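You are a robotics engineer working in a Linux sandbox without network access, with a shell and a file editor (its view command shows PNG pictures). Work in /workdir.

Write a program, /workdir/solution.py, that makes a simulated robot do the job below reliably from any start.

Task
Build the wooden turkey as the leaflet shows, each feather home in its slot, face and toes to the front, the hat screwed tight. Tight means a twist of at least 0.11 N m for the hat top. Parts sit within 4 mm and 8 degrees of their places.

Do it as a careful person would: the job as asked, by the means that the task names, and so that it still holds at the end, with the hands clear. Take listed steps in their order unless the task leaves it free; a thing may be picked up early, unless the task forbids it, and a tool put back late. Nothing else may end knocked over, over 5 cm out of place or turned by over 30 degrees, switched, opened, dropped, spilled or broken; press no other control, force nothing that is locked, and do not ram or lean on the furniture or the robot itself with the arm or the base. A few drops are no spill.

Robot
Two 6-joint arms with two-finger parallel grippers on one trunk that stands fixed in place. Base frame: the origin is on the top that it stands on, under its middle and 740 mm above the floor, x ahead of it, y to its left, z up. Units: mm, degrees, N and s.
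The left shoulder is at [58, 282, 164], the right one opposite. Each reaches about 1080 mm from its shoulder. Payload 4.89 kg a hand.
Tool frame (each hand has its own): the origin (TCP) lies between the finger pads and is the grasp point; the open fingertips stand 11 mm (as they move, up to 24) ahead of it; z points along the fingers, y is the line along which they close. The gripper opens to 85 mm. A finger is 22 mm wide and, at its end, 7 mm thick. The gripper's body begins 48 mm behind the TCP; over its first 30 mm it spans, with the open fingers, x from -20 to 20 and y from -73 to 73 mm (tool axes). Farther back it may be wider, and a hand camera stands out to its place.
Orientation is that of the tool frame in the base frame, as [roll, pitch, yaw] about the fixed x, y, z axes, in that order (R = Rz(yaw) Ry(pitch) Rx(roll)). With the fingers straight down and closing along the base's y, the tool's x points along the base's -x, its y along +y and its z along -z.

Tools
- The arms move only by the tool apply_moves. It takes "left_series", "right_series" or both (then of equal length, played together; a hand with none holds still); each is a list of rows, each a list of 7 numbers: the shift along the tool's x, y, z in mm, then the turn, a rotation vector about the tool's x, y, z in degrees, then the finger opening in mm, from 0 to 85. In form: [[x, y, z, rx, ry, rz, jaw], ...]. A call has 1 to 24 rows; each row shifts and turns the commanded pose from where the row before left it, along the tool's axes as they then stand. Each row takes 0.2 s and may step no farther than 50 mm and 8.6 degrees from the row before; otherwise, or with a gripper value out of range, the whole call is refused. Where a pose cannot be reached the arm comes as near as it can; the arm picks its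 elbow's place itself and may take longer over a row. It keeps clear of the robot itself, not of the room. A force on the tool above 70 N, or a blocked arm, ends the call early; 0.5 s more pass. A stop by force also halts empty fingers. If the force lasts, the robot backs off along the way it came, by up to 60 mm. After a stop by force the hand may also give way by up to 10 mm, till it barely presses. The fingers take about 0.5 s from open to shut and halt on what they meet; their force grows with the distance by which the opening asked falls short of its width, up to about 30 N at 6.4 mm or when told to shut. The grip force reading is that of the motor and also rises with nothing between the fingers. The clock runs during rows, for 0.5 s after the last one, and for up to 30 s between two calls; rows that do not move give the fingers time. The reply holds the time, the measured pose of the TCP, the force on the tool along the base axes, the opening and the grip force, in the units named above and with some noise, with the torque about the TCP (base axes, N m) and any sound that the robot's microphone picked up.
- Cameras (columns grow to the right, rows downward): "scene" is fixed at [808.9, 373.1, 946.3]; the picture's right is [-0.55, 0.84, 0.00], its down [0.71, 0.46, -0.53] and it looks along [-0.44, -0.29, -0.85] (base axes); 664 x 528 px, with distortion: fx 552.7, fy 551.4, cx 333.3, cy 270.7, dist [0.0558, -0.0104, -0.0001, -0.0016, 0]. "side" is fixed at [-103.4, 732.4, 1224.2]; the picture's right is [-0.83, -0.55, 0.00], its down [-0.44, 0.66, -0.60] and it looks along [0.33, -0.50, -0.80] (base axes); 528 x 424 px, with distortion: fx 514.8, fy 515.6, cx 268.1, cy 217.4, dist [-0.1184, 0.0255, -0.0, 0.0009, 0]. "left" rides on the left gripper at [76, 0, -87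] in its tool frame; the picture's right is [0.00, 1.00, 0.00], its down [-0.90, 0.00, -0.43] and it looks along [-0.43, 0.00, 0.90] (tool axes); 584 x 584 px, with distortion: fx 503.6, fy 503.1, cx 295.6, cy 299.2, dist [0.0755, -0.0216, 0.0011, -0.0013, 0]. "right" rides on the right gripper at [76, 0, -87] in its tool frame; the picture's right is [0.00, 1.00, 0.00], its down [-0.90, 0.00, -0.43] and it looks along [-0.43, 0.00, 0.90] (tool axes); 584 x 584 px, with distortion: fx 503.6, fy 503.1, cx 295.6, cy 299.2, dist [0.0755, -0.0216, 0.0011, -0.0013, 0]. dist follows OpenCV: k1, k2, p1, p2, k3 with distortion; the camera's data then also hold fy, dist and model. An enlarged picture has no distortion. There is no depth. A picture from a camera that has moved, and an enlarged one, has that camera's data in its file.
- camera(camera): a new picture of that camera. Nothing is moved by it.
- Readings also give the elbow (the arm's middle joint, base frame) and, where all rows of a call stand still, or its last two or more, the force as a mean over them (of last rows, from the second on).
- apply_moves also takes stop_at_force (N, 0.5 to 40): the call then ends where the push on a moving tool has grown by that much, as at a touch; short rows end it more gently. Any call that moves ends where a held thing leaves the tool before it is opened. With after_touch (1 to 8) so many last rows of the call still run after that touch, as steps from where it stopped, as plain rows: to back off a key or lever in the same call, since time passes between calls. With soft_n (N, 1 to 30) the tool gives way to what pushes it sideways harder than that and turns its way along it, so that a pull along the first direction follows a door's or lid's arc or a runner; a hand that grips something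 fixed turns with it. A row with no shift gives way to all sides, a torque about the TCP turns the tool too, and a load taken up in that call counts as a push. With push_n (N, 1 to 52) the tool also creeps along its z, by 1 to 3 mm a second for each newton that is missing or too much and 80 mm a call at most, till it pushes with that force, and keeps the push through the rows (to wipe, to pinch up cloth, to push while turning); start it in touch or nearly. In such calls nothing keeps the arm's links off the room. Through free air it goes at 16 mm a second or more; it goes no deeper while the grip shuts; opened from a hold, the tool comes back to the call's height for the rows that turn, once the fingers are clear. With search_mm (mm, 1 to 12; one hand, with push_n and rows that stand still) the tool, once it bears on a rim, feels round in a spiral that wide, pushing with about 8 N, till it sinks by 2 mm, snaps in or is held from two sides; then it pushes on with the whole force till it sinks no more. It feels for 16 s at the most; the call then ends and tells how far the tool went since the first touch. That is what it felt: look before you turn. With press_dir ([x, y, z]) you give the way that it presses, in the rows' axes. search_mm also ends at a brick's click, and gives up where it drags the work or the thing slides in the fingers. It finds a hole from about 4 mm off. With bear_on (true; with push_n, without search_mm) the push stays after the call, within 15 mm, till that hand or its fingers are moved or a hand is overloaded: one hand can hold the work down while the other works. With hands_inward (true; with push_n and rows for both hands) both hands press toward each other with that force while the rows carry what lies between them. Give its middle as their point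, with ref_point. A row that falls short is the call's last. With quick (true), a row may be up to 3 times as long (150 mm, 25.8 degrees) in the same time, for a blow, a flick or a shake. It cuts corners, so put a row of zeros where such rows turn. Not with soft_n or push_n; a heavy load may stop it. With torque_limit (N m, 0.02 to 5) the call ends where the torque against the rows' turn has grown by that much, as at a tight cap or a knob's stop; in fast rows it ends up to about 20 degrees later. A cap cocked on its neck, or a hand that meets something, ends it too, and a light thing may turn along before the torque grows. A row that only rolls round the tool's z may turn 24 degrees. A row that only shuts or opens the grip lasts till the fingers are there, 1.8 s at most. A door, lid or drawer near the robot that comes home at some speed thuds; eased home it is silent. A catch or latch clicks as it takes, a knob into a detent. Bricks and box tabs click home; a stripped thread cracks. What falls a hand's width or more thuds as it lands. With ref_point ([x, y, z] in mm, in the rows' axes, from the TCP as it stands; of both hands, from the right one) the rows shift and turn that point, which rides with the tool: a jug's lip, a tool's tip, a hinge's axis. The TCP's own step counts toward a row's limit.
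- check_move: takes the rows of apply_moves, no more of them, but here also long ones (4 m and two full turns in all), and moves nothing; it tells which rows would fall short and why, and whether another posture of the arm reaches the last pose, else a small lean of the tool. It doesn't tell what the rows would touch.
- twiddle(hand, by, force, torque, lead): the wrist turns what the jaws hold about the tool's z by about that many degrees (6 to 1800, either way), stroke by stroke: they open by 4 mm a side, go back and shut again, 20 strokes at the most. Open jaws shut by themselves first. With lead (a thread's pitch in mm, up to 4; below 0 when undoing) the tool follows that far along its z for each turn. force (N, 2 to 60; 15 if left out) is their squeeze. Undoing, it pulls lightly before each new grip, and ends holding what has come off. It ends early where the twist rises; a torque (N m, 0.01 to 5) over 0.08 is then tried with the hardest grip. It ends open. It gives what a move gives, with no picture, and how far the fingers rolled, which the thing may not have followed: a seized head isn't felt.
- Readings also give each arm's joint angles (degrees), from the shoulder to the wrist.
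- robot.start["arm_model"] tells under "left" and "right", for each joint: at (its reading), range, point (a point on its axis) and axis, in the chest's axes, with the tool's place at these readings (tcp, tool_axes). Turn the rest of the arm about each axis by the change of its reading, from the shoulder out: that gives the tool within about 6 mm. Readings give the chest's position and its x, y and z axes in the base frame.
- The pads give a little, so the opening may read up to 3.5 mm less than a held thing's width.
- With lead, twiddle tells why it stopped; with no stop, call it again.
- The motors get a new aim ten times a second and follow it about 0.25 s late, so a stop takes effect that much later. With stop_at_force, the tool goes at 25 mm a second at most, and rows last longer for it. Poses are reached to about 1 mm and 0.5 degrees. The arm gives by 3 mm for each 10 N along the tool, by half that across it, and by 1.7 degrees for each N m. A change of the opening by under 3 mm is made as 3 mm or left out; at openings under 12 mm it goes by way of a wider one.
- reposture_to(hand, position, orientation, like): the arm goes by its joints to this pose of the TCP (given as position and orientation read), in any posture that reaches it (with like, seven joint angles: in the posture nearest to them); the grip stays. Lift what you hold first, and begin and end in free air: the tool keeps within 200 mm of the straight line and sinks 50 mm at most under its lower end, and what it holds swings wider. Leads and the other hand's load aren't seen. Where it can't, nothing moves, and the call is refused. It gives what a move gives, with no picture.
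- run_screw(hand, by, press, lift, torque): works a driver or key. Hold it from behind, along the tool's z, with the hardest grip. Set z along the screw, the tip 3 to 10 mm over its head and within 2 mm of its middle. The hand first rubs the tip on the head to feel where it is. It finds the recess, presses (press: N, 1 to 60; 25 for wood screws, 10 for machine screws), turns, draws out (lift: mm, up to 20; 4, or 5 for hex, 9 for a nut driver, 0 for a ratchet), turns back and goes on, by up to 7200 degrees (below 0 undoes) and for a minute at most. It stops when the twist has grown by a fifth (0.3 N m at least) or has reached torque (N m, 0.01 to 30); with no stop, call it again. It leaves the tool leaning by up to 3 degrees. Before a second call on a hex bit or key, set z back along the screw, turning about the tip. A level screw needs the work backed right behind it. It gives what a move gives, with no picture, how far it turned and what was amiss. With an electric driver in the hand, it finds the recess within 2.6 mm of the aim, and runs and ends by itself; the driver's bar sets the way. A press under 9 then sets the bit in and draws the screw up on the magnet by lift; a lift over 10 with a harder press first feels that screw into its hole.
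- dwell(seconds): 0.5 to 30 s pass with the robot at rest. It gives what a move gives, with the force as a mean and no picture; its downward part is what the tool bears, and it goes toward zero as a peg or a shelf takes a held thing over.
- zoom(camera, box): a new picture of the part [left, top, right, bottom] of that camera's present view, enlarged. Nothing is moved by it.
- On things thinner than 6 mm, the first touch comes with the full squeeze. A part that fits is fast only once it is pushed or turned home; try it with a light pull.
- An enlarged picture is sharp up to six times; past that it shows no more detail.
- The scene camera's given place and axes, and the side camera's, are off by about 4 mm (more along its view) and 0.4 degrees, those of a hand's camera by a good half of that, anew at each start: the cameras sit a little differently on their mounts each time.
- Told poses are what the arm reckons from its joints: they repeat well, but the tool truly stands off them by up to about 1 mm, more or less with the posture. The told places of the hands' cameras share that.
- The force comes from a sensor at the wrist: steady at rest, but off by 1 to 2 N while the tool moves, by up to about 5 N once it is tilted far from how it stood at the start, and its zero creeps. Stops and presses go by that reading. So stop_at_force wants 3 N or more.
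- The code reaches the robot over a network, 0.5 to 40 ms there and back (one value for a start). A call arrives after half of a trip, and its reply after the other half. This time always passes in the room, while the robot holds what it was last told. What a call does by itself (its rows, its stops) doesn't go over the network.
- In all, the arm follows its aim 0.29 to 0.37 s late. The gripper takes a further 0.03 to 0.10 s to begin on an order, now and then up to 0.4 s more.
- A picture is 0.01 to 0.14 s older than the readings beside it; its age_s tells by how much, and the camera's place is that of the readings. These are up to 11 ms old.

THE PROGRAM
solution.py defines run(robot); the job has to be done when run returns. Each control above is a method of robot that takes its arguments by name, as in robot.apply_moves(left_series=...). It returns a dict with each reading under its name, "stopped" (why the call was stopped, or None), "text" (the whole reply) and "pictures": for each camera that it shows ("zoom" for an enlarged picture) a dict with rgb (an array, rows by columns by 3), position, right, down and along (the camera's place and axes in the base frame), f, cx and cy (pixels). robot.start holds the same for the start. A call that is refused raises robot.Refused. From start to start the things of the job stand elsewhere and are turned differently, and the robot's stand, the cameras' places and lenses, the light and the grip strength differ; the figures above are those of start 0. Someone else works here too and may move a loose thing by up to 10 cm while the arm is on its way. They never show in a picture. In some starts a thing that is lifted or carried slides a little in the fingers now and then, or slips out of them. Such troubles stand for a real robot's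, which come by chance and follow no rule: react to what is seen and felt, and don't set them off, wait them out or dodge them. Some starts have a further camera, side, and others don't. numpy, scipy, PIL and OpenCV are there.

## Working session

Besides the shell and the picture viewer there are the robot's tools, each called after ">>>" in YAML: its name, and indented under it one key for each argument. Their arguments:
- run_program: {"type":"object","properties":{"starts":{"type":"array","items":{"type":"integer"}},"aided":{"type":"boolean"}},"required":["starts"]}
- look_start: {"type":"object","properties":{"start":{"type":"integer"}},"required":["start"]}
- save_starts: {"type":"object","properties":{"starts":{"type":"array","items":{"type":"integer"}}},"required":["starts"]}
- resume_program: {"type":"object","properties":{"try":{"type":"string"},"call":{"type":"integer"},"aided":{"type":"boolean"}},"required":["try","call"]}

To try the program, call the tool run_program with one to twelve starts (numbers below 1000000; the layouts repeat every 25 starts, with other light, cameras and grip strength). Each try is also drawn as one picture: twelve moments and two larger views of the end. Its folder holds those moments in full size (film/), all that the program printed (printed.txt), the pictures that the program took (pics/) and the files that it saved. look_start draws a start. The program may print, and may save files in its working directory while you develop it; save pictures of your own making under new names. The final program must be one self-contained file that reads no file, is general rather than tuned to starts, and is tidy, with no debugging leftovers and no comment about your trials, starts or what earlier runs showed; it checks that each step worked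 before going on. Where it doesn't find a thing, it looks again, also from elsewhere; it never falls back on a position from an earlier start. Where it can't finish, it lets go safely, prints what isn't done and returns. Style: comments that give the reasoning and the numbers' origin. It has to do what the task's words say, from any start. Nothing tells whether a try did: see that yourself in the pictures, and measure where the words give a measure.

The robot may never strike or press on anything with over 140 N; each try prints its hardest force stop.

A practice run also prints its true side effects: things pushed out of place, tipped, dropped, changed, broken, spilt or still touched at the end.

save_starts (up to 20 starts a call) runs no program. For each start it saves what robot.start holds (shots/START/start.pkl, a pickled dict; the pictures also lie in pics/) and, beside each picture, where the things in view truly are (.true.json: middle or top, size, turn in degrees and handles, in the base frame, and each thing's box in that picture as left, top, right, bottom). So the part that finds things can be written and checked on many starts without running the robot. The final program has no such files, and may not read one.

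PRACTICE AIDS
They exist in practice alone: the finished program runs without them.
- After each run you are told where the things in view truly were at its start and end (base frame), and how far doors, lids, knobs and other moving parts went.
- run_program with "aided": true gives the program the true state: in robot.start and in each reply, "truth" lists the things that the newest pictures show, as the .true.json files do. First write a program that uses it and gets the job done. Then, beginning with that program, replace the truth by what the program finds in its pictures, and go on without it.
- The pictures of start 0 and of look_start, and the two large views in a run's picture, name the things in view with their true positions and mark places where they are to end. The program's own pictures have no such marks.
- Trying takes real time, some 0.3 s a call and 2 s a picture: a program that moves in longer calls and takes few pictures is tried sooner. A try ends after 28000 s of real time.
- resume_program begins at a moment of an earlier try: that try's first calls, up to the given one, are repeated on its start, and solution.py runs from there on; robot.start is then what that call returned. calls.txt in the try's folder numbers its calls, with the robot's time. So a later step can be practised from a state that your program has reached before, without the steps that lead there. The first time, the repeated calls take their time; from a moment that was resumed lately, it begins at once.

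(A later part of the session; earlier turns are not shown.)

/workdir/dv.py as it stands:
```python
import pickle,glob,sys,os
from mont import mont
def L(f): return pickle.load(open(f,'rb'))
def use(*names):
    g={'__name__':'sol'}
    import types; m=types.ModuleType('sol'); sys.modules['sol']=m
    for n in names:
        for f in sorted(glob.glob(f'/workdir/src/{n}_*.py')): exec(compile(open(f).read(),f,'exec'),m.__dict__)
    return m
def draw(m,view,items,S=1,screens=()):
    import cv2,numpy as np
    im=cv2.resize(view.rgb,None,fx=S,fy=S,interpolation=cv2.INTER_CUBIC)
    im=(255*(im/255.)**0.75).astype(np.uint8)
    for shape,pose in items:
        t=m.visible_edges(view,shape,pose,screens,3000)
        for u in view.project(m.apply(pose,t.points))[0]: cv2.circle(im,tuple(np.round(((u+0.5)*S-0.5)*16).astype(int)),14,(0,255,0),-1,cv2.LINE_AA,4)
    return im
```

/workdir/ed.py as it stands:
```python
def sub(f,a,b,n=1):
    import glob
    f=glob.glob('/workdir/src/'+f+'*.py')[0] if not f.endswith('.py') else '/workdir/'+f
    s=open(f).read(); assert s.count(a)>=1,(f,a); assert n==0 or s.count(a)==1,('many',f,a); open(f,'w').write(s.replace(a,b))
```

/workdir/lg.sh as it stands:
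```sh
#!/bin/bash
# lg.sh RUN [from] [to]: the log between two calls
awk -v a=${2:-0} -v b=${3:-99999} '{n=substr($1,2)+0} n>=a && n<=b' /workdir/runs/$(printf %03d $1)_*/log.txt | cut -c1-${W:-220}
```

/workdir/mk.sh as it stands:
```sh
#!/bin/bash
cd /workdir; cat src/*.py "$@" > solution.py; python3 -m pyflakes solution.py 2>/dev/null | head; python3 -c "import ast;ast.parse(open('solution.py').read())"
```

```bash
cd /workdir && python3 -c "
from ed import sub
sub('l_','[0, 0, 40]), 270, 90, 70)','[0, 0, 40]), 300, 90, 70)')" && ./mk.sh devlog.py
```

```text
(no output)
```

>>> run_program:
  starts: [0]

```text
start 0: the program ran to its end; ended at 883 s after 515 calls; force stops 0; side effects: none; picture: runs/021_start0/film.png
truly, at the start (base frame, mm): turkey stand middle [245.0, 82.0, 81.0], turned -91.0 degrees; red feather middle [308.0, 331.0, 75.0], turned -107.0 degrees; orange feather middle [356.0, 492.0, 75.0], turned -107.0 degrees; yellow feather middle [393.0, 393.0, 75.0], turned -107.0 degrees; green feather middle [324.0, 385.0, 75.0], turned -107.0 degrees; yellow feather middle [377.0, 340.0, 75.0], turned -107.0 degrees; orange feather middle [340.0, 439.0, 75.0], turned -107.0 degrees; red feather middle [410.0, 447.0, 75.0], turned -107.0 degrees; purple feather middle [377.0, -163.0, 51.0], turned -62.0 degrees; cream feather middle [309.0, -172.0, 51.0], turned -62.0 degrees; blue feather middle [354.0, -121.0, 51.0], turned -62.0 degrees; blue feather middle [286.0, -130.0, 51.0], turned -62.0 degrees; cream feather middle [399.0, -206.0, 51.0], turned -62.0 degrees; purple feather middle [331.0, -214.0, 51.0], turned -62.0 degrees; orange feet middle [152.0, 276.0, 5.0], turned -6.0 degrees; turkey body middle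 [36.0, -280.0, 28.0], turned -138.0 degrees
truly, at the end (base frame, mm): turkey stand middle [241.0, 79.0, 81.0], turned -91.0 degrees; red feather middle [305.0, 173.0, 87.0], turned -91.0 degrees; orange feather middle [303.0, 9.0, 113.0], turned 89.0 degrees; yellow feather middle [304.0, 41.0, 129.0], turned -91.0 degrees; green feather middle [304.0, 79.0, 136.0], turned -91.0 degrees; yellow feather middle [305.0, 116.0, 129.0], turned -91.0 degrees; orange feather middle [305.0, 148.0, 113.0], turned 89.0 degrees; red feather middle [303.0, -16.0, 87.0], turned 89.0 degrees; purple feather middle [269.0, 145.0, 84.0], turned 89.0 degrees; cream feather middle [269.0, 122.0, 102.0], turned -91.0 degrees; blue feather middle [268.0, 64.0, 111.0], turned -91.0 degrees; blue feather middle [268.0, 94.0, 111.0], turned -91.0 degrees; cream feather middle [268.0, 36.0, 102.0], turned 89.0 degrees; purple feather middle [268.0, 13.0, 84.0], turned -91.0 degrees; orange feet middle [185.0, 80.0, 25.0], turned -91.0 degrees; turkey body middle [199.0, 80.0, 58.0], turned -1.0 degrees
[41] Trying again: the long red feather did not go in.
[93] Trying again: the long orange feather did not go in.
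[281] Trying again: the short cream feather did not go in.
[515] The turkey is built and its hat is tight.
```

View /workdir/runs/021_start0/film.png

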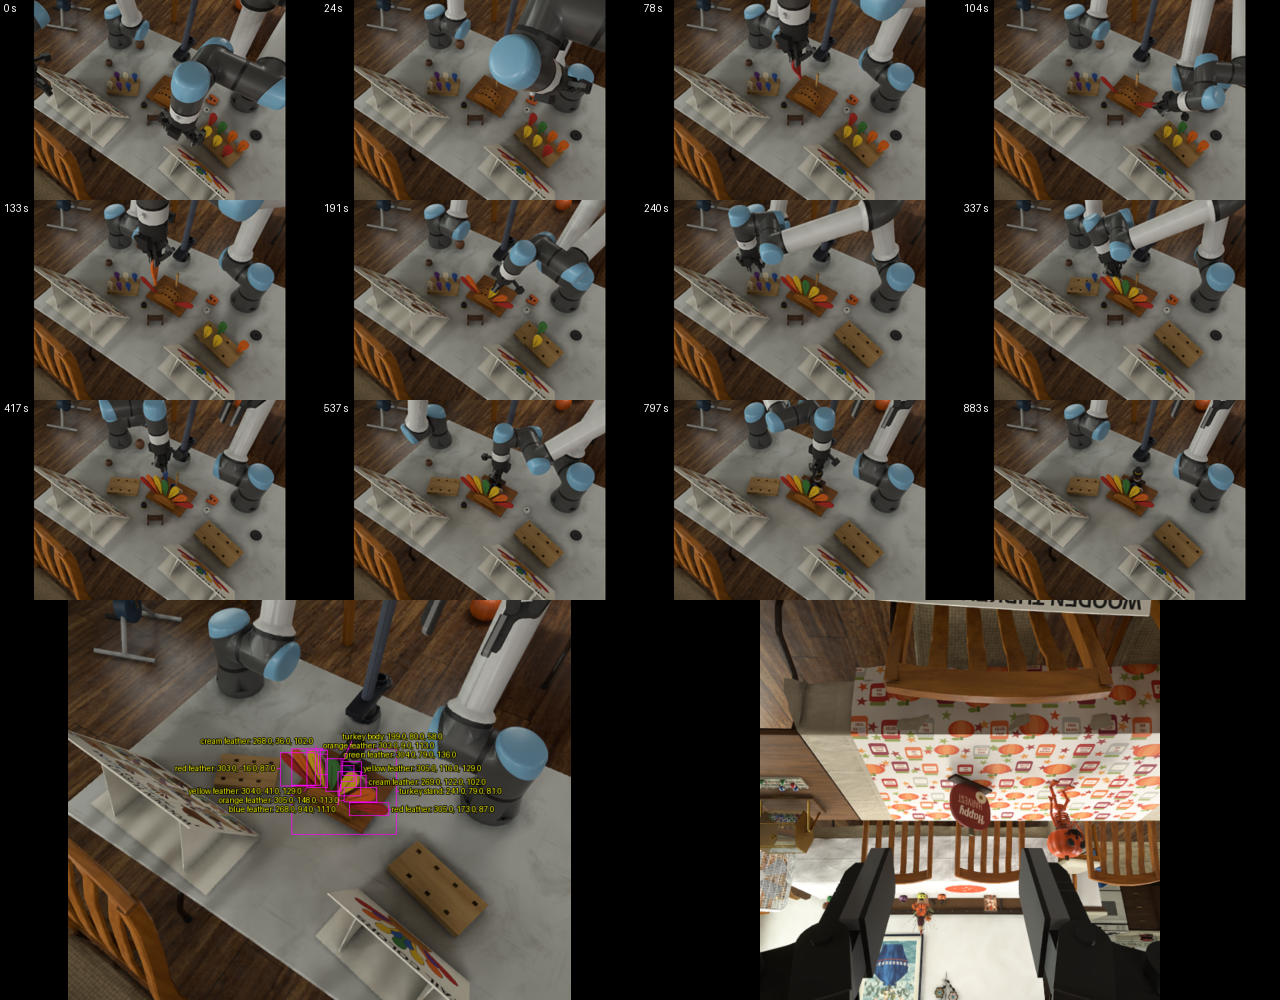

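```bash
cd /workdir && ./lg.sh 21 20 130
```

```text
[26 25s]  search stand 0.46 (246,82,-2;-92) views 10
[26 25s]  search long rack 0.46 (363,404,-1;-107) views 10
[26 25s]  search short rack 0.51 (343,-168,0;118) views 10
[26 25s]  search colour card 0.50 (488,403,-1;-9) views 10
[26 25s]  search leaflet 0.55 (462,-233,-1;-4) views 10
[26 25s]  search feet 0.63 (153,289,-3;-6) views 10
[26 25s]  search body 0.58 (37,-281,-1;31) views 10
[26 25s]  search wings 0.54 (426,93,-3;124) views 10
[26 25s]  search head 0.51 (256,-349,-2;-58) views 10
[26 25s]  search brim 0.74 (221,537,0;24) views 10
[26 25s]  search hat 0.59 (382,-6,0;3) views 10
[26 25s]  search collar 0.50 (228,280,-0;31) views 10
[26 25s] PICK long red feather left (410,448,7;-107) for long red feather in slot 1 grip cost 0.3 w 8 open 28 cpu 21
[28 49s]   follow long rack True 0.75 n115 s0.51 [ 1.1  0.5 -0. ]
[28 49s]   in seat long red feather 0.63 n94 [-0.   0.3 -5.3  0.3 -2.  -0.4]
[30 51s]   follow long rack True 0.76 n110 s0.53 [-0.4 -0.3  0.2]
[31 53s]   feel short 0.8 F [-0.9 -1.2  0.4]
[32 54s]   jaw 0 -> 8.0 twist before 0.01
[35 60s]   follow stand True 0.60 n297 s0.50 [ 1.1 -0.2  0.6]
[36 60s]   sight thing 0.74 n208 [ 0.1  0.1  0.  -0.  -0.1 -0.2] tip 0.1
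[36 60s]   sight other 0.58 n542 [ 0.2 -0.  -0.9 -0.  -0.4  0. ] tip 0.9
[38 61s]   follow stand True 0.58 n313 s0.49 [-0.8  0.3 -0.1]
[39 61s]   sight thing 0.74 n207 [ 0.  -0.2  0.  -0.1 -0.  -0.5] tip 0.2
[39 61s]   sight other 0.56 n529 [ 0.5 -0.2 -0.7 -0.1 -0.3  0. ] tip 0.9
[41 64s]   feel short 24.0 F [ 2.   1.8 -1. ]
[41 64s]   sink long red feather in slot 1 to 0: 21.8
[41 64s] SAY Trying again: the long red feather did not go in.
[45 73s]   show other 0.41 n132 [ 1.3 -0.  -0.8  0.  -0.  -0. ] tip 1.5
[45 73s]   SHOWN [-0.  -0.   0.7 -0.   1.   0. ]
[45 73s]   way left None 1.6s
[48 81s]   follow stand True 0.61 n299 s0.50 [ 0.7 -0.3 -0.6]
[49 81s]   sight thing 0.76 n212 [-1.3 -0.1 -0.  -0.  -0.   0.1] tip 1.4
[49 81s]   sight other 0.56 n542 [ 0.  -0.2 -1.   0.1  0.4 -0.1] tip 1.0
[51 82s]   follow stand True 0.63 n312 s0.51 [ 0.3 -0.1  0. ]
[52 82s]   sight thing 0.69 n212 [-0.1  0.  -0.   0.1  0.1  0.1] tip 0.2
[52 82s]   sight other 0.59 n528 [-0.1 -0.2 -0.8  0.1  0.4  0.1] tip 0.8
[54 86s]   feel short 1.2 F [-2.4 -5.5  1.6]
[54 86s]   sink long red feather in slot 7 to 0: -0.5
[55 87s]   jaw 14 -> 14.1 twist before 0.03
[57 88s]   follow stand True 0.61 n296 s0.51 [-0.2  0.4 -0.1]
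[58 88s]   in seat long red feather 0.76 n204 [-0.1  0.2  2.8  0.  -1.   0.3]
[58 88s] PICK long red feather left (309,331,7;-106) for long red feather in slot 1 grip cost 0.3 w 8 open 28 cpu 25
[60 92s]   follow long rack True 0.78 n181 s0.65 [ 0.5 -0.  -0.2]
[60 92s]   in seat long red feather 0.55 n62 [-0.1 -0.  -4.7  0.1  0.8  0.2]
[62 94s]   follow long rack True 0.73 n165 s0.59 [-0.  -0.2  0.1]
[63 96s]   feel short 0.8 F [-0.9 -0.7  0.6]
[64 97s]   jaw 0 -> 8.0 twist before 0.02
[67 102s]   follow stand True 0.59 n307 s0.46 [0.6 1.4 0.3]
[68 102s]   sight thing 0.57 n78 [-0.6  0.   0.  -0.2 -0.   0. ] tip 0.8
[68 102s]   sight other 0.60 n518 [ 0.3 -0.1 -0.2  0.1  0.1 -0.1] tip 0.4
[70 104s]   follow stand True 0.57 n302 s0.43 [ 3.4 -1.3 -0.3]
[71 104s]   sight thing 0.58 n78 [ 0.3  0.   0.  -0.1  0.1 -0. ] tip 0.5
[71 104s]   sight other 0.58 n474 [-2.4  0.8 -0.7  0.   0.1  0.4] tip 2.6
[73 107s]   feel short 4.3 F [ 3.   2.9 -0.8]
[74 108s]   feel short 3.8 F [ 2.4  2.4 -0.9]
[74 108s]   sink long red feather in slot 1 to 0: 1.8
[75 110s]   jaw 14 -> 14.1 twist before 0.03
[77 111s]   follow stand True 0.56 n305 s0.44 [-1.7  1.   0.2]
[78 111s]   in seat long red feather 0.58 n121 [-0.3 -0.2 -0.2 -0.2 -1.   0. ]
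[78 111s] PICK long orange feather left (340,438,7;-106) for long orange feather in slot 2 grip cost 0.0 w 8 open 28 cpu 26
[80 114s]   follow long rack True 0.83 n230 s0.71 [-0.6  0.6 -0. ]
[80 114s]   in seat long orange feather 0.60 n74 [-0.   0.2  2.1  0.2 -0.   0.1]
[82 115s]   follow long rack True 0.83 n227 s0.69 [ 0.2 -0.1  0. ]
[83 118s]   feel short 1.7 F [-0.7 -0.1 -0.3]
[84 119s]   jaw 0 -> 8.0 twist before 0.02
[87 124s]   follow stand True 0.62 n305 s0.51 [ 1.  -0.7 -0.1]
[88 124s]   sight thing 0.57 n145 [-0.7 -0.6 -0.  -0.4  0.1  0.1] tip 0.5
[88 124s]   sight other 0.67 n618 [-0.5 -0.1 -0.4  0.1  0.2 -0.1] tip 0.6
[90 126s]   follow stand True 0.61 n302 s0.49 [0.3 0.  0.1]
[91 126s]   sight thing 0.59 n146 [-0.2  0.1  0.  -0.   0.   0.3] tip 0.2
[91 126s]   sight other 0.66 n563 [-0.3 -0.1 -0.4  0.   0.2 -0.1] tip 0.6
[93 128s]   feel short 22.6 F [ 1.6  2.  -0.7]
[93 128s]   sink long orange feather in slot 2 to 0: 20.7
[93 128s] SAY Trying again: the long orange feather did not go in.
[97 136s]   show other 0.38 n132 [ 1.2 -0.  -1.   0.  -0.   0. ] tip 1.5
[97 136s]   SHOWN [ 1.5 -0.  -0.1  0.  -0.1  0. ]
[99 140s]   follow stand True 0.65 n326 s0.55 [-0.7 -0.1 -0.1]
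[100 140s]   sight thing 0.79 n145 [-0.6 -0.  -0.   0.3 -0.1  0. ] tip 1.1
[100 140s]   sight other 0.64 n583 [ 0.2 -0.3 -1.  -0.   0.1  0.1] tip 1.0
[102 141s]   follow stand True 0.66 n327 s0.55 [-0.1  0.  -0.1]
[103 141s]   sight thing 0.76 n144 [-0.3  0.1 -0.  -0.1 -0.1 -0.1] tip 0.5
[103 141s]   sight other 0.64 n537 [-0.  -0.2 -0.8 -0.   0.   0.1] tip 0.8
[105 145s]   feel short 1.3 F [ 1.4  2.2 -0.6]
[105 145s]   sink long orange feather in slot 2 to 0: -0.8
[106 146s]   jaw 14 -> 14.1 twist before 0.02
[108 148s]   follow stand True 0.65 n324 s0.55 [ 0.1  0.2 -0.1]
[109 148s]   in seat long orange feather 0.73 n160 [0.2 0.  2.3 0.1 1.3 0.1]
[109 148s] PICK long orange feather left (356,492,7;-106) for long orange feather in slot 6 grip cost 0.0 w 8 open 28 cpu 27
[111 150s]   follow long rack True 0.81 n170 s0.64 [-0.7 -0.4  0. ]
[111 150s]   in seat long orange feather 0.56 n74 [-0.2  0.3 -6.9  0.1 -1.5 -0.2]
[113 152s]   follow long rack True 0.82 n178 s0.63 [ 0.1  0.2 -0. ]
[114 154s]   feel short 0.6 F [-0.2 -0.3  0.5]
[115 155s]   jaw 0 -> 8.0 twist before 0.03
[119 166s]   follow stand True 0.68 n325 s0.57 [ 0.9 -0.1  0. ]
[120 166s]   sight thing 0.78 n148 [ 0.7  0.1 -0.  -0.1  0.1 -0.1] tip 0.9
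[120 166s]   sight other 0.67 n587 [-0.  -0.2 -1.4  0.1 -0.1 -0. ] tip 1.4
[122 167s]   follow stand True 0.67 n327 s0.57 [-0.  -0.1  0. ]
[123 167s]   sight thing 0.87 n145 [-0.2 -0.2 -0.   0.1 -0.  -0. ] tip 0.4
[123 167s]   sight other 0.64 n534 [-0.1 -0.2 -1.4  0.1  0.  -0. ] tip 1.4
[125 171s]   feel short 2.6 F [-1.7 -2.9  1. ]
[125 171s]   sink long orange feather in slot 6 to 0: 0.4
[126 172s]   jaw 14 -> 14.1 twist before 0.00
[128 173s]   follow stand True 0.67 n322 s0.57 [0.  0.2 0.1]
[129 173s]   in seat long orange feather 0.82 n161 [-0.2 -0.1  2.2 -0.1 -1.3  0.1]
[129 173s] PICK long yellow feather left (378,341,7;-106) for long yellow feather in slot 3 grip cost 0.0 w 8 open 28 cpu 28
```

```bash
cd /workdir && ./lg.sh 21 260 | grep -v -e 'follow .* True' -e 'sight other' | cut -c1-200 | head -150; ls runs/021_start0/view05* runs/021_start0/view049*
```

```text
[260 333s]   sight thing 0.85 n115 [ 0.  -0.  -0.  -0.1 -0.  -0. ] tip 0.1
[262 337s]   feel short 3.0 F [-1.8 -2.   0.7]
[262 337s]   sink short cream feather in slot 5 to 0: 0.8
[263 338s]   jaw 14 -> 14.1 twist before 0.00
[266 339s]   in seat short cream feather 0.67 n115 [-0.   0.5  7.4  0.3  2.1  0.9]
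[266 339s] PICK short cream feather left (273,54,69;89 up0.89) for short cream feather in slot 5 grip cost 0.9 w 8 open 28 cpu 41
[271 349s]   feel short 0.6 F [-1.7 -2.1  0.3]
[272 350s]   jaw 0 -> 8.0 twist before 0.00
[276 353s]   sight thing 0.71 n114 [ 1.7  0.1  0.   0.4  0.1 -0. ] tip 1.9
[279 354s]   sight thing 0.76 n113 [ 0.   0.1  0.   0.  -0.  -0.1] tip 0.1
[281 357s]   feel short 32.2 F [-1.9 -2.2  0.4]
[281 357s]   sink short cream feather in slot 5 to 0: 30.0
[281 357s] SAY Trying again: the short cream feather did not go in.
[285 366s]   show other 0.44 n133 [ 1.4 -0.  -1.   0.   0.   0. ] tip 1.8
[285 366s]   SHOWN [ 1.1 -0.   8.4  0.  -2.2  0. ]
[289 373s]   sight thing 0.83 n111 [-0.2 -0.2 -0.  -0.1 -0.1 -0.2] tip 0.3
[292 374s]   sight thing 0.82 n110 [ 0.  -0.2  0.   0.  -0.1 -0.1] tip 0.2
[294 378s]   feel short 2.1 F [-1.7 -2.7  1.2]
[294 378s]   sink short cream feather in slot 5 to 0: -0.5
[295 379s]   jaw 14 -> 14.1 twist before -0.00
[298 380s]   in seat short cream feather 0.70 n108 [ 0.1 -0.3  3.  -0.3 -0.3  0.4]
[298 380s] PICK short blue feather left (287,-130,7;118) for short blue feather in slot 3 grip cost 0.5 w 8 open 28 cpu 43
[300 383s]   in seat short blue feather 0.55 n54 [ 0.2  0.6 -2.9  0.3  0.   0.2]
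[303 387s]   feel short 0.5 F [-0.6  0.1  0.1]
[304 388s]   jaw 0 -> 8.0 twist before 0.02
[308 393s]   sight thing 0.74 n117 [ 0.9 -0.1  0.   0.2 -0.1 -0.1] tip 0.9
[311 394s]   sight thing 0.74 n116 [-0.2  0.   0.   0.1 -0.   0.1] tip 0.2
[313 398s]   feel short 3.6 F [0.5 0.5 0.6]
[313 398s]   sink short blue feather in slot 3 to 0: 0.8
[314 398s]   jaw 14 -> 14.1 twist before 0.00
[317 400s]   in seat short blue feather 0.61 n103 [ 1.2  0.1  2.5 -0.4  2.6  0.3]
[317 400s] PICK short blue feather right (355,-121,7;118) for short blue feather in slot 4 grip cost 0.5 w 8 open 28 cpu 44
[320 407s]   in seat short blue feather 0.57 n54 [-0.1 -0.5 -4.6 -0.3 -0.1 -0. ]
[323 411s]   feel short 0.7 F [ 0.4 -0.2 -0.1]
[324 412s]   jaw 0 -> 8.0 twist before 0.02
[325 414s]   way right 4 0.2s
[328 417s]   sight thing 0.71 n119 [ 0.6 -0.1 -0.   0.1 -0.   0.1] tip 0.5
[331 419s]   sight thing 0.75 n118 [ 0.1  0.2 -0.  -0.1 -0.   0.1] tip 0.4
[333 422s]   feel short 2.9 F [-0.9 -0.2  0.9]
[333 422s]   sink short blue feather in slot 4 to 0: 0.8
[334 423s]   jaw 14 -> 14.1 twist before 0.00
[337 425s]   in seat short blue feather 0.60 n116 [-0.3  0.1  3.  -0.   0.7  0.5]
[337 425s] PICK feet right (153,289,0;-6) for feet grip cost 0.0 w 56.5 open 76 cpu 46
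[343 436s]   feel short 0.6 F [-0.4 -0.2  0.4]
[344 438s]   jaw 0 -> 56.8 twist before 0.01
[348 443s]   sight thing 0.54 n503 [ 0.3 -0.   0.   0.   0.1 -0.6] tip 0.4
[351 444s]   sight thing 0.52 n516 [ 0.1  0.4  0.   0.   0.1 -0. ] tip 0.4
[353 449s]   feel short 0.4 F [ 0.   0.2 -0.1]
[353 449s]   sink feet to 79: 78.2
[354 450s]   jaw 63 -> 61.6 twist before 0.01
[357 452s]   in seat feet 0.70 n330 [-0.3 -0.2  1.  -0.1  1.4  0.2]
[357 452s] PICK body left (37,-281,0;31) for body grip cost 0.3 w 58 open 78 cpu 48
[359 461s]   way left 4 0.9s
[365 477s]   feel short 0.7 F [ 0.4  0.4 -0.5]
[366 478s]   jaw 0 -> 57.3 twist before 0.02
[370 485s]   sight thing 0.69 n241 [ 0.8 -0.3  0.  -0.  -0.  -0.6] tip 0.8
[373 487s]   sight thing 0.64 n242 [-0.   0.1  0.   0.  -0.  -0. ] tip 0.1
[375 490s]   feel short 69.4 F [-0.5 -1.4 -1.2]
[376 505s]   ! apply_moves the left tool went since the first touch: [-0.4, 0.1, -16.0]
[376 505s]   sink body to 40: 30.1
[377 506s]   jaw 63 -> 63.7 twist before 0.01
[380 509s]   in seat body 0.68 n247 [ 0.7  0.7  0.9  0.1 -0.2 -1. ]
[380 509s] PICK wings left (426,93,0;124) for wings grip cost 0.0 w 28 open 48 cpu 51
[385 516s]   feel short 1.2 F [-0.2 -0.5 -0.1]
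[386 518s]   jaw 0 -> 28.0 twist before 0.01
[390 522s]   sight thing 0.41 n311 [ 1.1 -0.2  0.   0.  -0.  -0.4] tip 1.1
[393 524s]   sight thing 0.42 n335 [-0.6  0.2  0.  -0.  -0.1  0.1] tip 0.7
[395 527s]   feel short 43.4 F [-1.  -1.5 -1.3]
[396 537s]   ! apply_moves the left tool went since the first touch: [-1.8, -0.2, 0.0] | stopped in row 2 (left hand): it sank and bears again, or is held from two sides
[396 537s]   sink wings to 12: 8.1
[397 538s]   jaw 34 -> 34.4 twist before 0.01
[400 540s]   in seat wings 0.47 n463 [ 0.7  0.9 -2.1  0.6 -0.8  0.8]
[400 540s] PICK collar right (228,280,0;31) for collar grip cost 0.0 w 32 open 52 cpu 52
[407 558s]   feel short 0.5 F [-0.3  0.2  0.1]
[408 560s]   jaw 0 -> 32.0 twist before 0.01
[411 564s]  search stand 0.27 (245,80,-1;-91) views 1
[412 564s]   sight thing 0.62 n198 [ 0.1  0.  -0.   0.  -0.   0.1] tip 0.1
[414 566s]  search stand 0.33 (245,80,-2;-91) views 1
[415 566s]   sight thing 0.67 n202 [-0.1  0.1 -0.   0.  -0.  -0.1] tip 0.2
[417 573s]   feel short 3.7 F [-0.7  0.1  0.9]
[418 574s]   feel short 3.5 F [-1.4 -1.9  8. ]
[418 574s]   sink collar to 0: 1.5
[419 576s]   jaw 38 -> 37.6 twist before 0.02
[421 578s]  search stand 0.24 (245,80,-2;-91) views 1
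[422 578s]   in seat collar 0.59 n220 [-1.7  0.4  4.1  0.1  0.4 -0.4]
[422 578s] PICK head left (256,-349,0;-58) for head grip cost 0.3 w 42 open 62 cpu 58
[428 592s]   feel short 1.1 F [-0.9  0.1  0.2]
[429 594s]   jaw 0 -> 41.6 twist before 0.01
[432 599s]  search stand 0.07 (236,107,-0;-53) views 1
[433 599s]   sight thing 0.66 n221 [ 1.   0.1  0.   0.  -0.   1.5] tip 1.0
[436 602s]   sight thing 0.69 n223 [-0.4  0.1 -0.   0.  -0.   0.4] tip 0.4
[438 606s]   feel short 2.0 F [-1.9 -0.7  2.6]
[439 607s]   feel short 2.4 F [-3.9 -0.4  5. ]
[439 607s]   sink head to 4: 4.2
[440 608s]   jaw 48 -> 47.2 twist before -0.01
[442 610s]  search stand 0.26 (244,80,-2;-91) views 1
[443 610s]   in seat head 0.57 n312 [ 0.2  0.5  0.5 -0.1 -0.2  0.5]
[443 610s] PICK brim left (221,537,0;24) for brim grip cost 1.0 w 52 open 72 cpu 62
[449 623s]   feel short 0.7 F [-0.8  0.5  0.3]
[450 625s]   jaw 0 -> 51.5 twist before -0.00
[453 631s]  search stand 0.10 (285,80,0;128) views 1
[454 631s]   sight thing 0.61 n139 [ 0.9 -0.1  0.  -0.   0.   3.2] tip 0.9
[456 634s]  search stand 0.24 (245,81,-2;-91) views 1
[457 634s]   sight thing 0.64 n141 [-0.5  0.3  0.  -0.   0.   4. ] tip 0.4
[459 639s]   feel short 4.3 F [0.6 1.1 0.8]
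[460 640s]   feel short 4.2 F [0.2 1.  1. ]
[460 640s]   sink brim to 0: 2.2
[461 641s]   jaw 58 -> 57.6 twist before -0.01
[463 642s]  search stand 0.08 (217,81,-1;-66) views 1
[464 642s]   in seat brim 0.64 n168 [-0.1 -0.2 -0.4  0.1 -0.5  0.4]
[464 642s] PICK hat right (382,-6,0;3) for hat grip cost 0.0 w 32 open 52 cpu 68
[470 656s]   feel short 1.2 F [-0.2  0.   0.1]
[471 658s]   jaw 0 -> 31.2 twist before 0.01
[474 663s]  search stand 0.18 (244,81,-1;-91) views 1
[475 663s]   sight thing 0.66 n135 [-0.2 -0.2  0.  -0.  -0.  -0.1] tip 0.3
[477 666s]  search stand 0.13 (266,65,-1;147) views 1
[478 666s]   sight thing 0.70 n135 [ 0.   0.2  0.  -0.  -0.   0.1] tip 0.2
[480 670s]   feel short 10.1 F [-2.   0.7 -0.6]
[480 670s]   sink hat to 0: 8.6
[481 723s]   ! twiddle fingers rolled: 900.0 | strokes: 6
[482 723s]  search stand 0.12 (216,155,-1;-91) views 1
[483 723s]   in seat hat 0.62 n219 [-0.2 -0.3  4.1 -0.5 -0.1 -0.3]
[484 725s]   jaw 0 -> 31.2 twist before -0.00
[491 734s]   jaw 47 -> 47.2 twist before 0.01
[491 734s]   holds twist False
[492 797s]   ! twiddle fingers rolled: 900.0 | strokes: 6
[493 797s]  search stand 0.16 (219,192,-0;130) views 1
[494 797s]   in seat hat 0.60 n224 [-0.2 -0.2  1.6 -0.2 -0.1  1. ]
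[495 800s]   jaw 0 -> 31.2 twist before 0.01
[502 808s]   jaw 47 -> 47.2 twist before 0.03
[502 808s]   holds twist False
[503 864s]   ! twiddle fingers rolled: 532.0 | strokes: 6 | stopped: the twist at the wrist rose to the torque asked for
[504 864s]  search stand 0.19 (242,80,-1;-91) views 1
[505 864s]   in seat hat 0.62 n234 [-0.  -0.   0.4  0.2 -0.  -1.1]
[506 867s]   jaw 0 -> 31.2 twist before -0.01
[509 870s]   jaw 47 -> 47.2 twist before 0.20
[509 870s]   holds twist True
[513 876s]  search stand 0.08 (205,66,-0;-54) views 1
[513 876s]   in seat hat 0.70 n190 [ 1.   0.9  6.7  0.  -0.9  0.2]
[513 876s]   in seat long orange feather 0.49 n193 [-0.1  0.5  0.2 -0.7 -0.9  0.8]
[513 876s]   in seat long orange feather 0.65 n211 [ 0.2  0.7 -0.6 -0.2  1.7 -0.4]
[513 876s]   in seat long red feather 0.71 n164 [-0.1 -0.4 -0.2  0.5 -0.9 -1.8]
[513 876s]   in seat long red feather 0.66 n155 [-0.1  0.3 -0.8 -0.4 -0.3  1.8]
[513 876s]   in seat long yellow feather 0.62 n263 [ 0.1 -0.3 -4.7 -0.3  3.   0.4]
[513 876s]   in seat long yellow feather 0.68 n229 [-0.6 -0.2 -1.8  0.2 -1.8 -0.4]
[513 876s]   in seat short cream feather 0.70 n119 [ 0.1 -0.7 -0.1 -0.3  0.4 -0.7]
[513 876s]   in seat short blue feather 0.53 n127 [ 0.2  0.9 -0.1  0.1 -2.  -3.3]
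[513 876s]   in seat short cream feather 0.70 n128 [0.5 1.3 0.2 0.4 0.6 0.5]
[513 876s]   in seat short blue feather 0.66 n108 [0.4 1.1 2.5 0.  0.7 0.3]
[515 883s] SAY The turkey is built and its hat is tight.
runs/021_start0/view0493.pkl
runs/021_start0/view0494.pkl
runs/021_start0/view0504.pkl
runs/021_start0/view0505.pkl
runs/021_start0/view0512.pkl
runs/021_start0/view0513.pkl
```

```bash
cd /workdir && python3 vw.py 21 512- 513- 504 && ls runs/021_start0/film | tail -5
```

```text
07_337s.png
08_417s.png
09_537s.png
10_797s.png
11_883s.png
```

View /workdir/v/a.png

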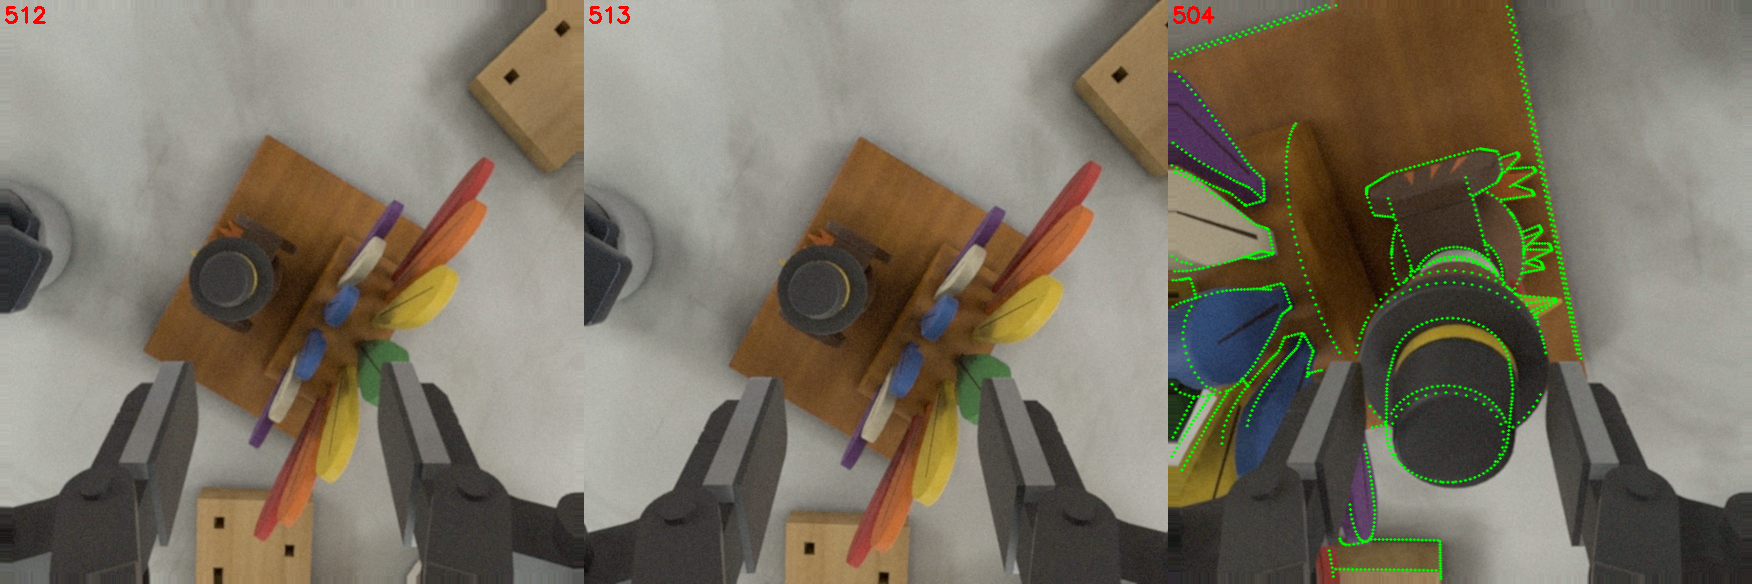

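>>> run_program:
  starts: [2,4,5,6]

```text
start 2: the program ran to its end; ended at 853 s after 602 calls; force stops 0; side effects: none; picture: runs/022_start2/film.png
truly, at the start (base frame, mm): turkey stand middle [368.0, -88.0, 81.0], turned 12.0 degrees; red feather middle [310.0, 103.0, 75.0], turned -73.0 degrees; orange feather middle [262.0, 264.0, 75.0], turned -73.0 degrees; yellow feather middle [348.0, 202.0, 75.0], turned -73.0 degrees; green feather middle [294.0, 157.0, 75.0], turned -73.0 degrees; yellow feather middle [364.0, 149.0, 75.0], turned -73.0 degrees; orange feather middle [278.0, 211.0, 75.0], turned -73.0 degrees; red feather middle [332.0, 256.0, 75.0], turned -73.0 degrees; purple feather middle [402.0, -397.0, 51.0], turned -90.0 degrees; cream feather middle [338.0, -373.0, 51.0], turned -90.0 degrees; blue feather middle [402.0, -349.0, 51.0], turned -90.0 degrees; blue feather middle [338.0, -325.0, 51.0], turned -90.0 degrees; cream feather middle [402.0, -445.0, 51.0], turned -90.0 degrees; purple feather middle [338.0, -421.0, 51.0], turned -90.0 degrees; orange feet middle [161.0, -72.0, 5.0], turned 155.0 degrees; turkey body middle [250.0, -430.0, 28.0], turned -121.0 degrees
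truly, at the end (base frame, mm): turkey stand middle [368.0, -91.0, 81.0], turned 12.0 degrees; red feather middle [263.0, -48.0, 87.0], turned 12.0 degrees; orange feather middle [423.0, -15.0, 113.0], turned -168.0 degrees; yellow feather middle [318.0, -35.0, 129.0], turned -168.0 degrees; green feather middle [355.0, -30.0, 136.0], turned -168.0 degrees; yellow feather middle [392.0, -22.0, 129.0], turned -168.0 degrees; orange feather middle [287.0, -43.0, 113.0], turned 12.0 degrees; red feather middle [448.0, -10.0, 87.0], turned -168.0 degrees; purple feather middle [427.0, -51.0, 84.0], turned 12.0 degrees; cream feather middle [321.0, -73.0, 102.0], turned 12.0 degrees; blue feather middle [347.0, -68.0, 111.0], turned 12.0 degrees; blue feather middle [377.0, -62.0, 111.0], turned 12.0 degrees; cream feather middle [404.0, -56.0, 102.0], turned 12.0 degrees; purple feather middle [298.0, -78.0, 84.0], turned 12.0 degrees; orange feet middle [379.0, -146.0, 25.0], turned 10.0 degrees; turkey body middle [376.0, -133.0, 58.0], turned -166.0 degrees
[158] Trying again: the long yellow feather did not go in.
[231] Trying again: the short purple feather did not go in.
[418] Trying again: the collar has shifted in the fingers.
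[444] Trying again: the collar has shifted in the fingers.
[457] Trying again: the collar did not go in.
[490] Trying again: the collar did not go in.
[502] Trying again: the collar did not go in.
[529] Trying again: the collar has shifted in the fingers.
[596] Trying again: the right arm did not get through: stopped in row 7 (right hand): the held thing left the tool; the commanded pose is now the measured one.
[600] Trying again: there is no way yet to mount the hat.
[600] Trying again: there is no way yet to mount the hat.
[600] Trying again: there is no way yet to mount the hat.
[600] Trying again: there is no way yet to mount the hat.
[600] Trying again: there is no way yet to mount the hat.
[600] Trying again: there is no way yet to mount the hat.
[600] Trying again: there is no way yet to mount the hat.
[600] Trying again: there is no way yet to mount the hat.
[600] Trying again: there is no way yet to mount the hat.
[600] Trying again: there is no way yet to mount the hat.
[600] Trying again: there is no way yet to mount the hat.
[600] Trying again: there is no way yet to mount the hat.
[600] Trying again: there is no way yet to mount the hat.
[602] Not done: hat.

start 4: the program ran to its end; ended at 452 s after 296 calls; force stops 0; side effects: none; picture: runs/022_start4/film.png
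truly, at the start (base frame, mm): turkey stand middle [225.0, -118.0, 81.0], turned -170.0 degrees; red feather middle [248.0, 60.0, 75.0], turned -104.0 degrees; orange feather middle [288.0, 223.0, 75.0], turned -104.0 degrees; yellow feather middle [330.0, 126.0, 75.0], turned -104.0 degrees; green feather middle [261.0, 114.0, 75.0], turned -104.0 degrees; yellow feather middle [316.0, 72.0, 75.0], turned -104.0 degrees; orange feather middle [275.0, 168.0, 75.0], turned -104.0 degrees; red feather middle [343.0, 180.0, 75.0], turned -104.0 degrees; purple feather middle [311.0, -344.0, 51.0], turned -83.0 degrees; cream feather middle [244.0, -328.0, 51.0], turned -83.0 degrees; blue feather middle [305.0, -296.0, 51.0], turned -83.0 degrees; blue feather middle [238.0, -280.0, 51.0], turned -83.0 degrees; cream feather middle [317.0, -391.0, 51.0], turned -83.0 degrees; purple feather middle [250.0, -376.0, 51.0], turned -83.0 degrees; orange feet middle [482.0, -29.0, 5.0], turned -105.0 degrees; turkey body middle [386.0, -536.0, 28.0], turned 106.0 degrees
truly, at the end (base frame, mm): turkey stand middle [225.0, -118.0, 81.0], turned -170.0 degrees; red feather middle [329.0, -164.0, 87.0], turned -170.0 degrees; orange feather middle [342.0, -332.0, 25.0], turned -118.0 degrees; yellow feather middle [328.0, 127.0, 75.0], turned -104.0 degrees; green feather middle [260.0, 114.0, 75.0], turned -104.0 degrees; yellow feather middle [286.0, 224.0, 75.0], turned -103.0 degrees; orange feather middle [304.0, -168.0, 113.0], turned -170.0 degrees; red feather middle [143.0, -197.0, 87.0], turned 10.0 degrees; purple feather middle [308.0, -347.0, 51.0], turned -83.0 degrees; cream feather middle [244.0, -328.0, 51.0], turned -83.0 degrees; blue feather middle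 [307.0, -294.0, 51.0], turned -83.0 degrees; blue feather middle [238.0, -280.0, 51.0], turned -83.0 degrees; cream feather middle [317.0, -391.0, 51.0], turned -83.0 degrees; purple feather middle [250.0, -376.0, 51.0], turned -83.0 degrees; orange feet middle [482.0, -29.0, 5.0], turned -105.0 degrees; turkey body middle [386.0, -536.0, 28.0], turned 106.0 degrees
[44] Trying again: the long red feather did not go in.
[119] Trying again: the long orange feather did not go in.
[133] Trying again: the long orange feather did not go in.
[147] Trying again: the long orange feather did not go in.
[161] Trying again: the long orange feather did not go in.
[188] Trying again: the long orange feather has shifted in the fingers.
[200] Trying again: the long orange feather did not go in.
[212] Trying again: the long orange feather did not go in.
[219] Trying again: the stand has been moved.
[229] Trying again: the long orange feather did not go in.
[242] Trying again: the long orange feather did not go in.
[256] Trying again: the long orange feather did not go in.
[258] Trying again: the right arm did not get through: stopped in row 12 (right hand): the held thing left the tool; the commanded pose is now the measured one.
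[277] Trying again: the long yellow feather did not go in.
[296] Not done: long orange feather in slot 6, long yellow feather in slot 3, long yellow feather in slot 5, long green feather in slot 4, short purple feather in slot 1, short purple feather in slot 6, short cream feather in slot 2, short cream feather in slot 5, short blue feather in slot 3, short blue feather in slot 4, feet, body, wings, collar, head, brim, hat.

start 5: the program ran to its end; ended at 331 s after 201 calls; force stops 0; side effects: turkey long is still touched; picture: runs/022_start5/film.png
truly, at the start (base frame, mm): turkey stand middle [168.0, 63.0, 81.0], turned -92.0 degrees; red feather middle [261.0, 248.0, 75.0], turned -104.0 degrees; orange feather middle [302.0, 411.0, 75.0], turned -104.0 degrees; yellow feather middle [344.0, 314.0, 75.0], turned -104.0 degrees; green feather middle [275.0, 302.0, 75.0], turned -104.0 degrees; yellow feather middle [330.0, 259.0, 75.0], turned -104.0 degrees; orange feather middle [288.0, 356.0, 75.0], turned -104.0 degrees; red feather middle [357.0, 368.0, 75.0], turned -104.0 degrees; purple feather middle [370.0, -241.0, 51.0], turned -93.0 degrees; cream feather middle [307.0, -214.0, 51.0], turned -93.0 degrees; blue feather middle [373.0, -193.0, 51.0], turned -93.0 degrees; blue feather middle [310.0, -166.0, 51.0], turned -93.0 degrees; cream feather middle [368.0, -289.0, 51.0], turned -93.0 degrees; purple feather middle [305.0, -262.0, 51.0], turned -93.0 degrees; orange feet middle [101.0, -156.0, 5.0], turned 35.0 degrees; turkey body middle [233.0, -108.0, 28.0], turned -101.0 degrees
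truly, at the end (base frame, mm): turkey stand middle [168.0, 63.0, 81.0], turned -92.0 degrees; red feather middle [228.0, -33.0, 87.0], turned -92.0 degrees; orange feather middle [302.0, 410.0, 75.0], turned -104.0 degrees; yellow feather middle [344.0, 314.0, 75.0], turned -104.0 degrees; green feather middle [275.0, 302.0, 75.0], turned -104.0 degrees; yellow feather middle [330.0, 259.0, 75.0], turned -104.0 degrees; orange feather middle [288.0, 356.0, 75.0], turned -104.0 degrees; red feather middle [473.0, 287.0, 674.0], turned 1.0 degrees; purple feather middle [370.0, -241.0, 51.0], turned -93.0 degrees; cream feather middle [307.0, -214.0, 51.0], turned -93.0 degrees; blue feather middle [373.0, -193.0, 51.0], turned -93.0 degrees; blue feather middle [310.0, -166.0, 51.0], turned -93.0 degrees; cream feather middle [368.0, -289.0, 51.0], turned -93.0 degrees; purple feather middle [305.0, -262.0, 51.0], turned -93.0 degrees; orange feet middle [101.0, -156.0, 5.0], turned 35.0 degrees; turkey body middle [233.0, -108.0, 28.0], turned -101.0 degrees
[43] Trying again: the long red feather did not go in.
[66] Trying again: the right arm finds no free way.
[66] Trying again: the right arm finds no free way.
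[66] Trying again: the right arm finds no free way.
[66] Trying again: the right arm finds no free way.
[90] Trying again: the long red feather has shifted in the fingers.
[102] Trying again: the long red feather did not go in.
[114] Trying again: the long red feather did not go in.
[126] Trying again: the long red feather did not go in.
[138] Trying again: the long red feather did not go in.
[150] Trying again: the long red feather did not go in.
[162] Trying again: the long red feather did not go in.
[174] Trying again: the long red feather did not go in.
[186] Trying again: the long red feather did not go in.
[201] Not done: long red feather in slot 1, long orange feather in slot 2, long orange feather in slot 6, long yellow feather in slot 3, long yellow feather in slot 5, long green feather in slot 4, short purple feather in slot 1, short purple feather in slot 6, short cream feather in slot 2, short cream feather in slot 5, short blue feather in slot 3, short blue feather in slot 4, feet, body, wings, collar, head, brim, hat.

start 6: the program ran to its end; ended at 880 s after 532 calls; force stops 0; side effects: none; picture: runs/022_start6/film.png
truly, at the start (base frame, mm): turkey stand middle [367.0, -1.0, 81.0], turned 96.0 degrees; red feather middle [331.0, 165.0, 75.0], turned -95.0 degrees; orange feather middle [347.0, 332.0, 75.0], turned -95.0 degrees; yellow feather middle [403.0, 242.0, 75.0], turned -95.0 degrees; green feather middle [337.0, 221.0, 75.0], turned -95.0 degrees; yellow feather middle [398.0, 187.0, 75.0], turned -95.0 degrees; orange feather middle [342.0, 276.0, 75.0], turned -95.0 degrees; red feather middle [408.0, 298.0, 75.0], turned -95.0 degrees; purple feather middle [332.0, -238.0, 51.0], turned -74.0 degrees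; cream feather middle [264.0, -232.0, 51.0], turned -74.0 degrees; blue feather middle [319.0, -192.0, 51.0], turned -74.0 degrees; blue feather middle [251.0, -186.0, 51.0], turned -74.0 degrees; cream feather middle [345.0, -284.0, 51.0], turned -74.0 degrees; purple feather middle [277.0, -279.0, 51.0], turned -74.0 degrees; orange feet middle [142.0, 27.0, 5.0], turned -120.0 degrees; turkey body middle [36.0, -200.0, 28.0], turned -126.0 degrees
truly, at the end (base frame, mm): turkey stand middle [363.0, 0.0, 81.0], turned 96.0 degrees; red feather middle [311.0, -100.0, 87.0], turned -84.0 degrees; orange feather middle [294.0, 63.0, 113.0], turned -84.0 degrees; yellow feather middle [297.0, 31.0, 129.0], turned -84.0 degrees; green feather middle [301.0, -6.0, 136.0], turned -84.0 degrees; yellow feather middle [305.0, -43.0, 129.0], turned -84.0 degrees; orange feather middle [308.0, -75.0, 113.0], turned -84.0 degrees; red feather middle [292.0, 88.0, 87.0], turned -84.0 degrees; purple feather middle [330.0, 63.0, 84.0], turned -84.0 degrees; cream feather middle [332.0, 40.0, 102.0], turned -84.0 degrees; blue feather middle [338.0, -18.0, 111.0], turned -84.0 degrees; blue feather middle [335.0, 13.0, 111.0], turned -84.0 degrees; cream feather middle [341.0, -45.0, 102.0], turned -84.0 degrees; purple feather middle [344.0, -68.0, 84.0], turned -84.0 degrees; orange feet middle [420.0, 6.0, 25.0], turned -84.0 degrees; turkey body middle [406.0, 5.0, 58.0], turned -84.0 degrees
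[46] Trying again: the long red feather did not go in.
[176] Trying again: the long green feather did not go in.
[208] Trying again: the short purple feather did not go in.
[332] Trying again: the right arm did not get through: stopped in row 7 (right hand): the held thing left the tool; the commanded pose is now the measured one.
[380] Trying again: the body has been moved.
[532] The turkey is built and its hat is tight.
```

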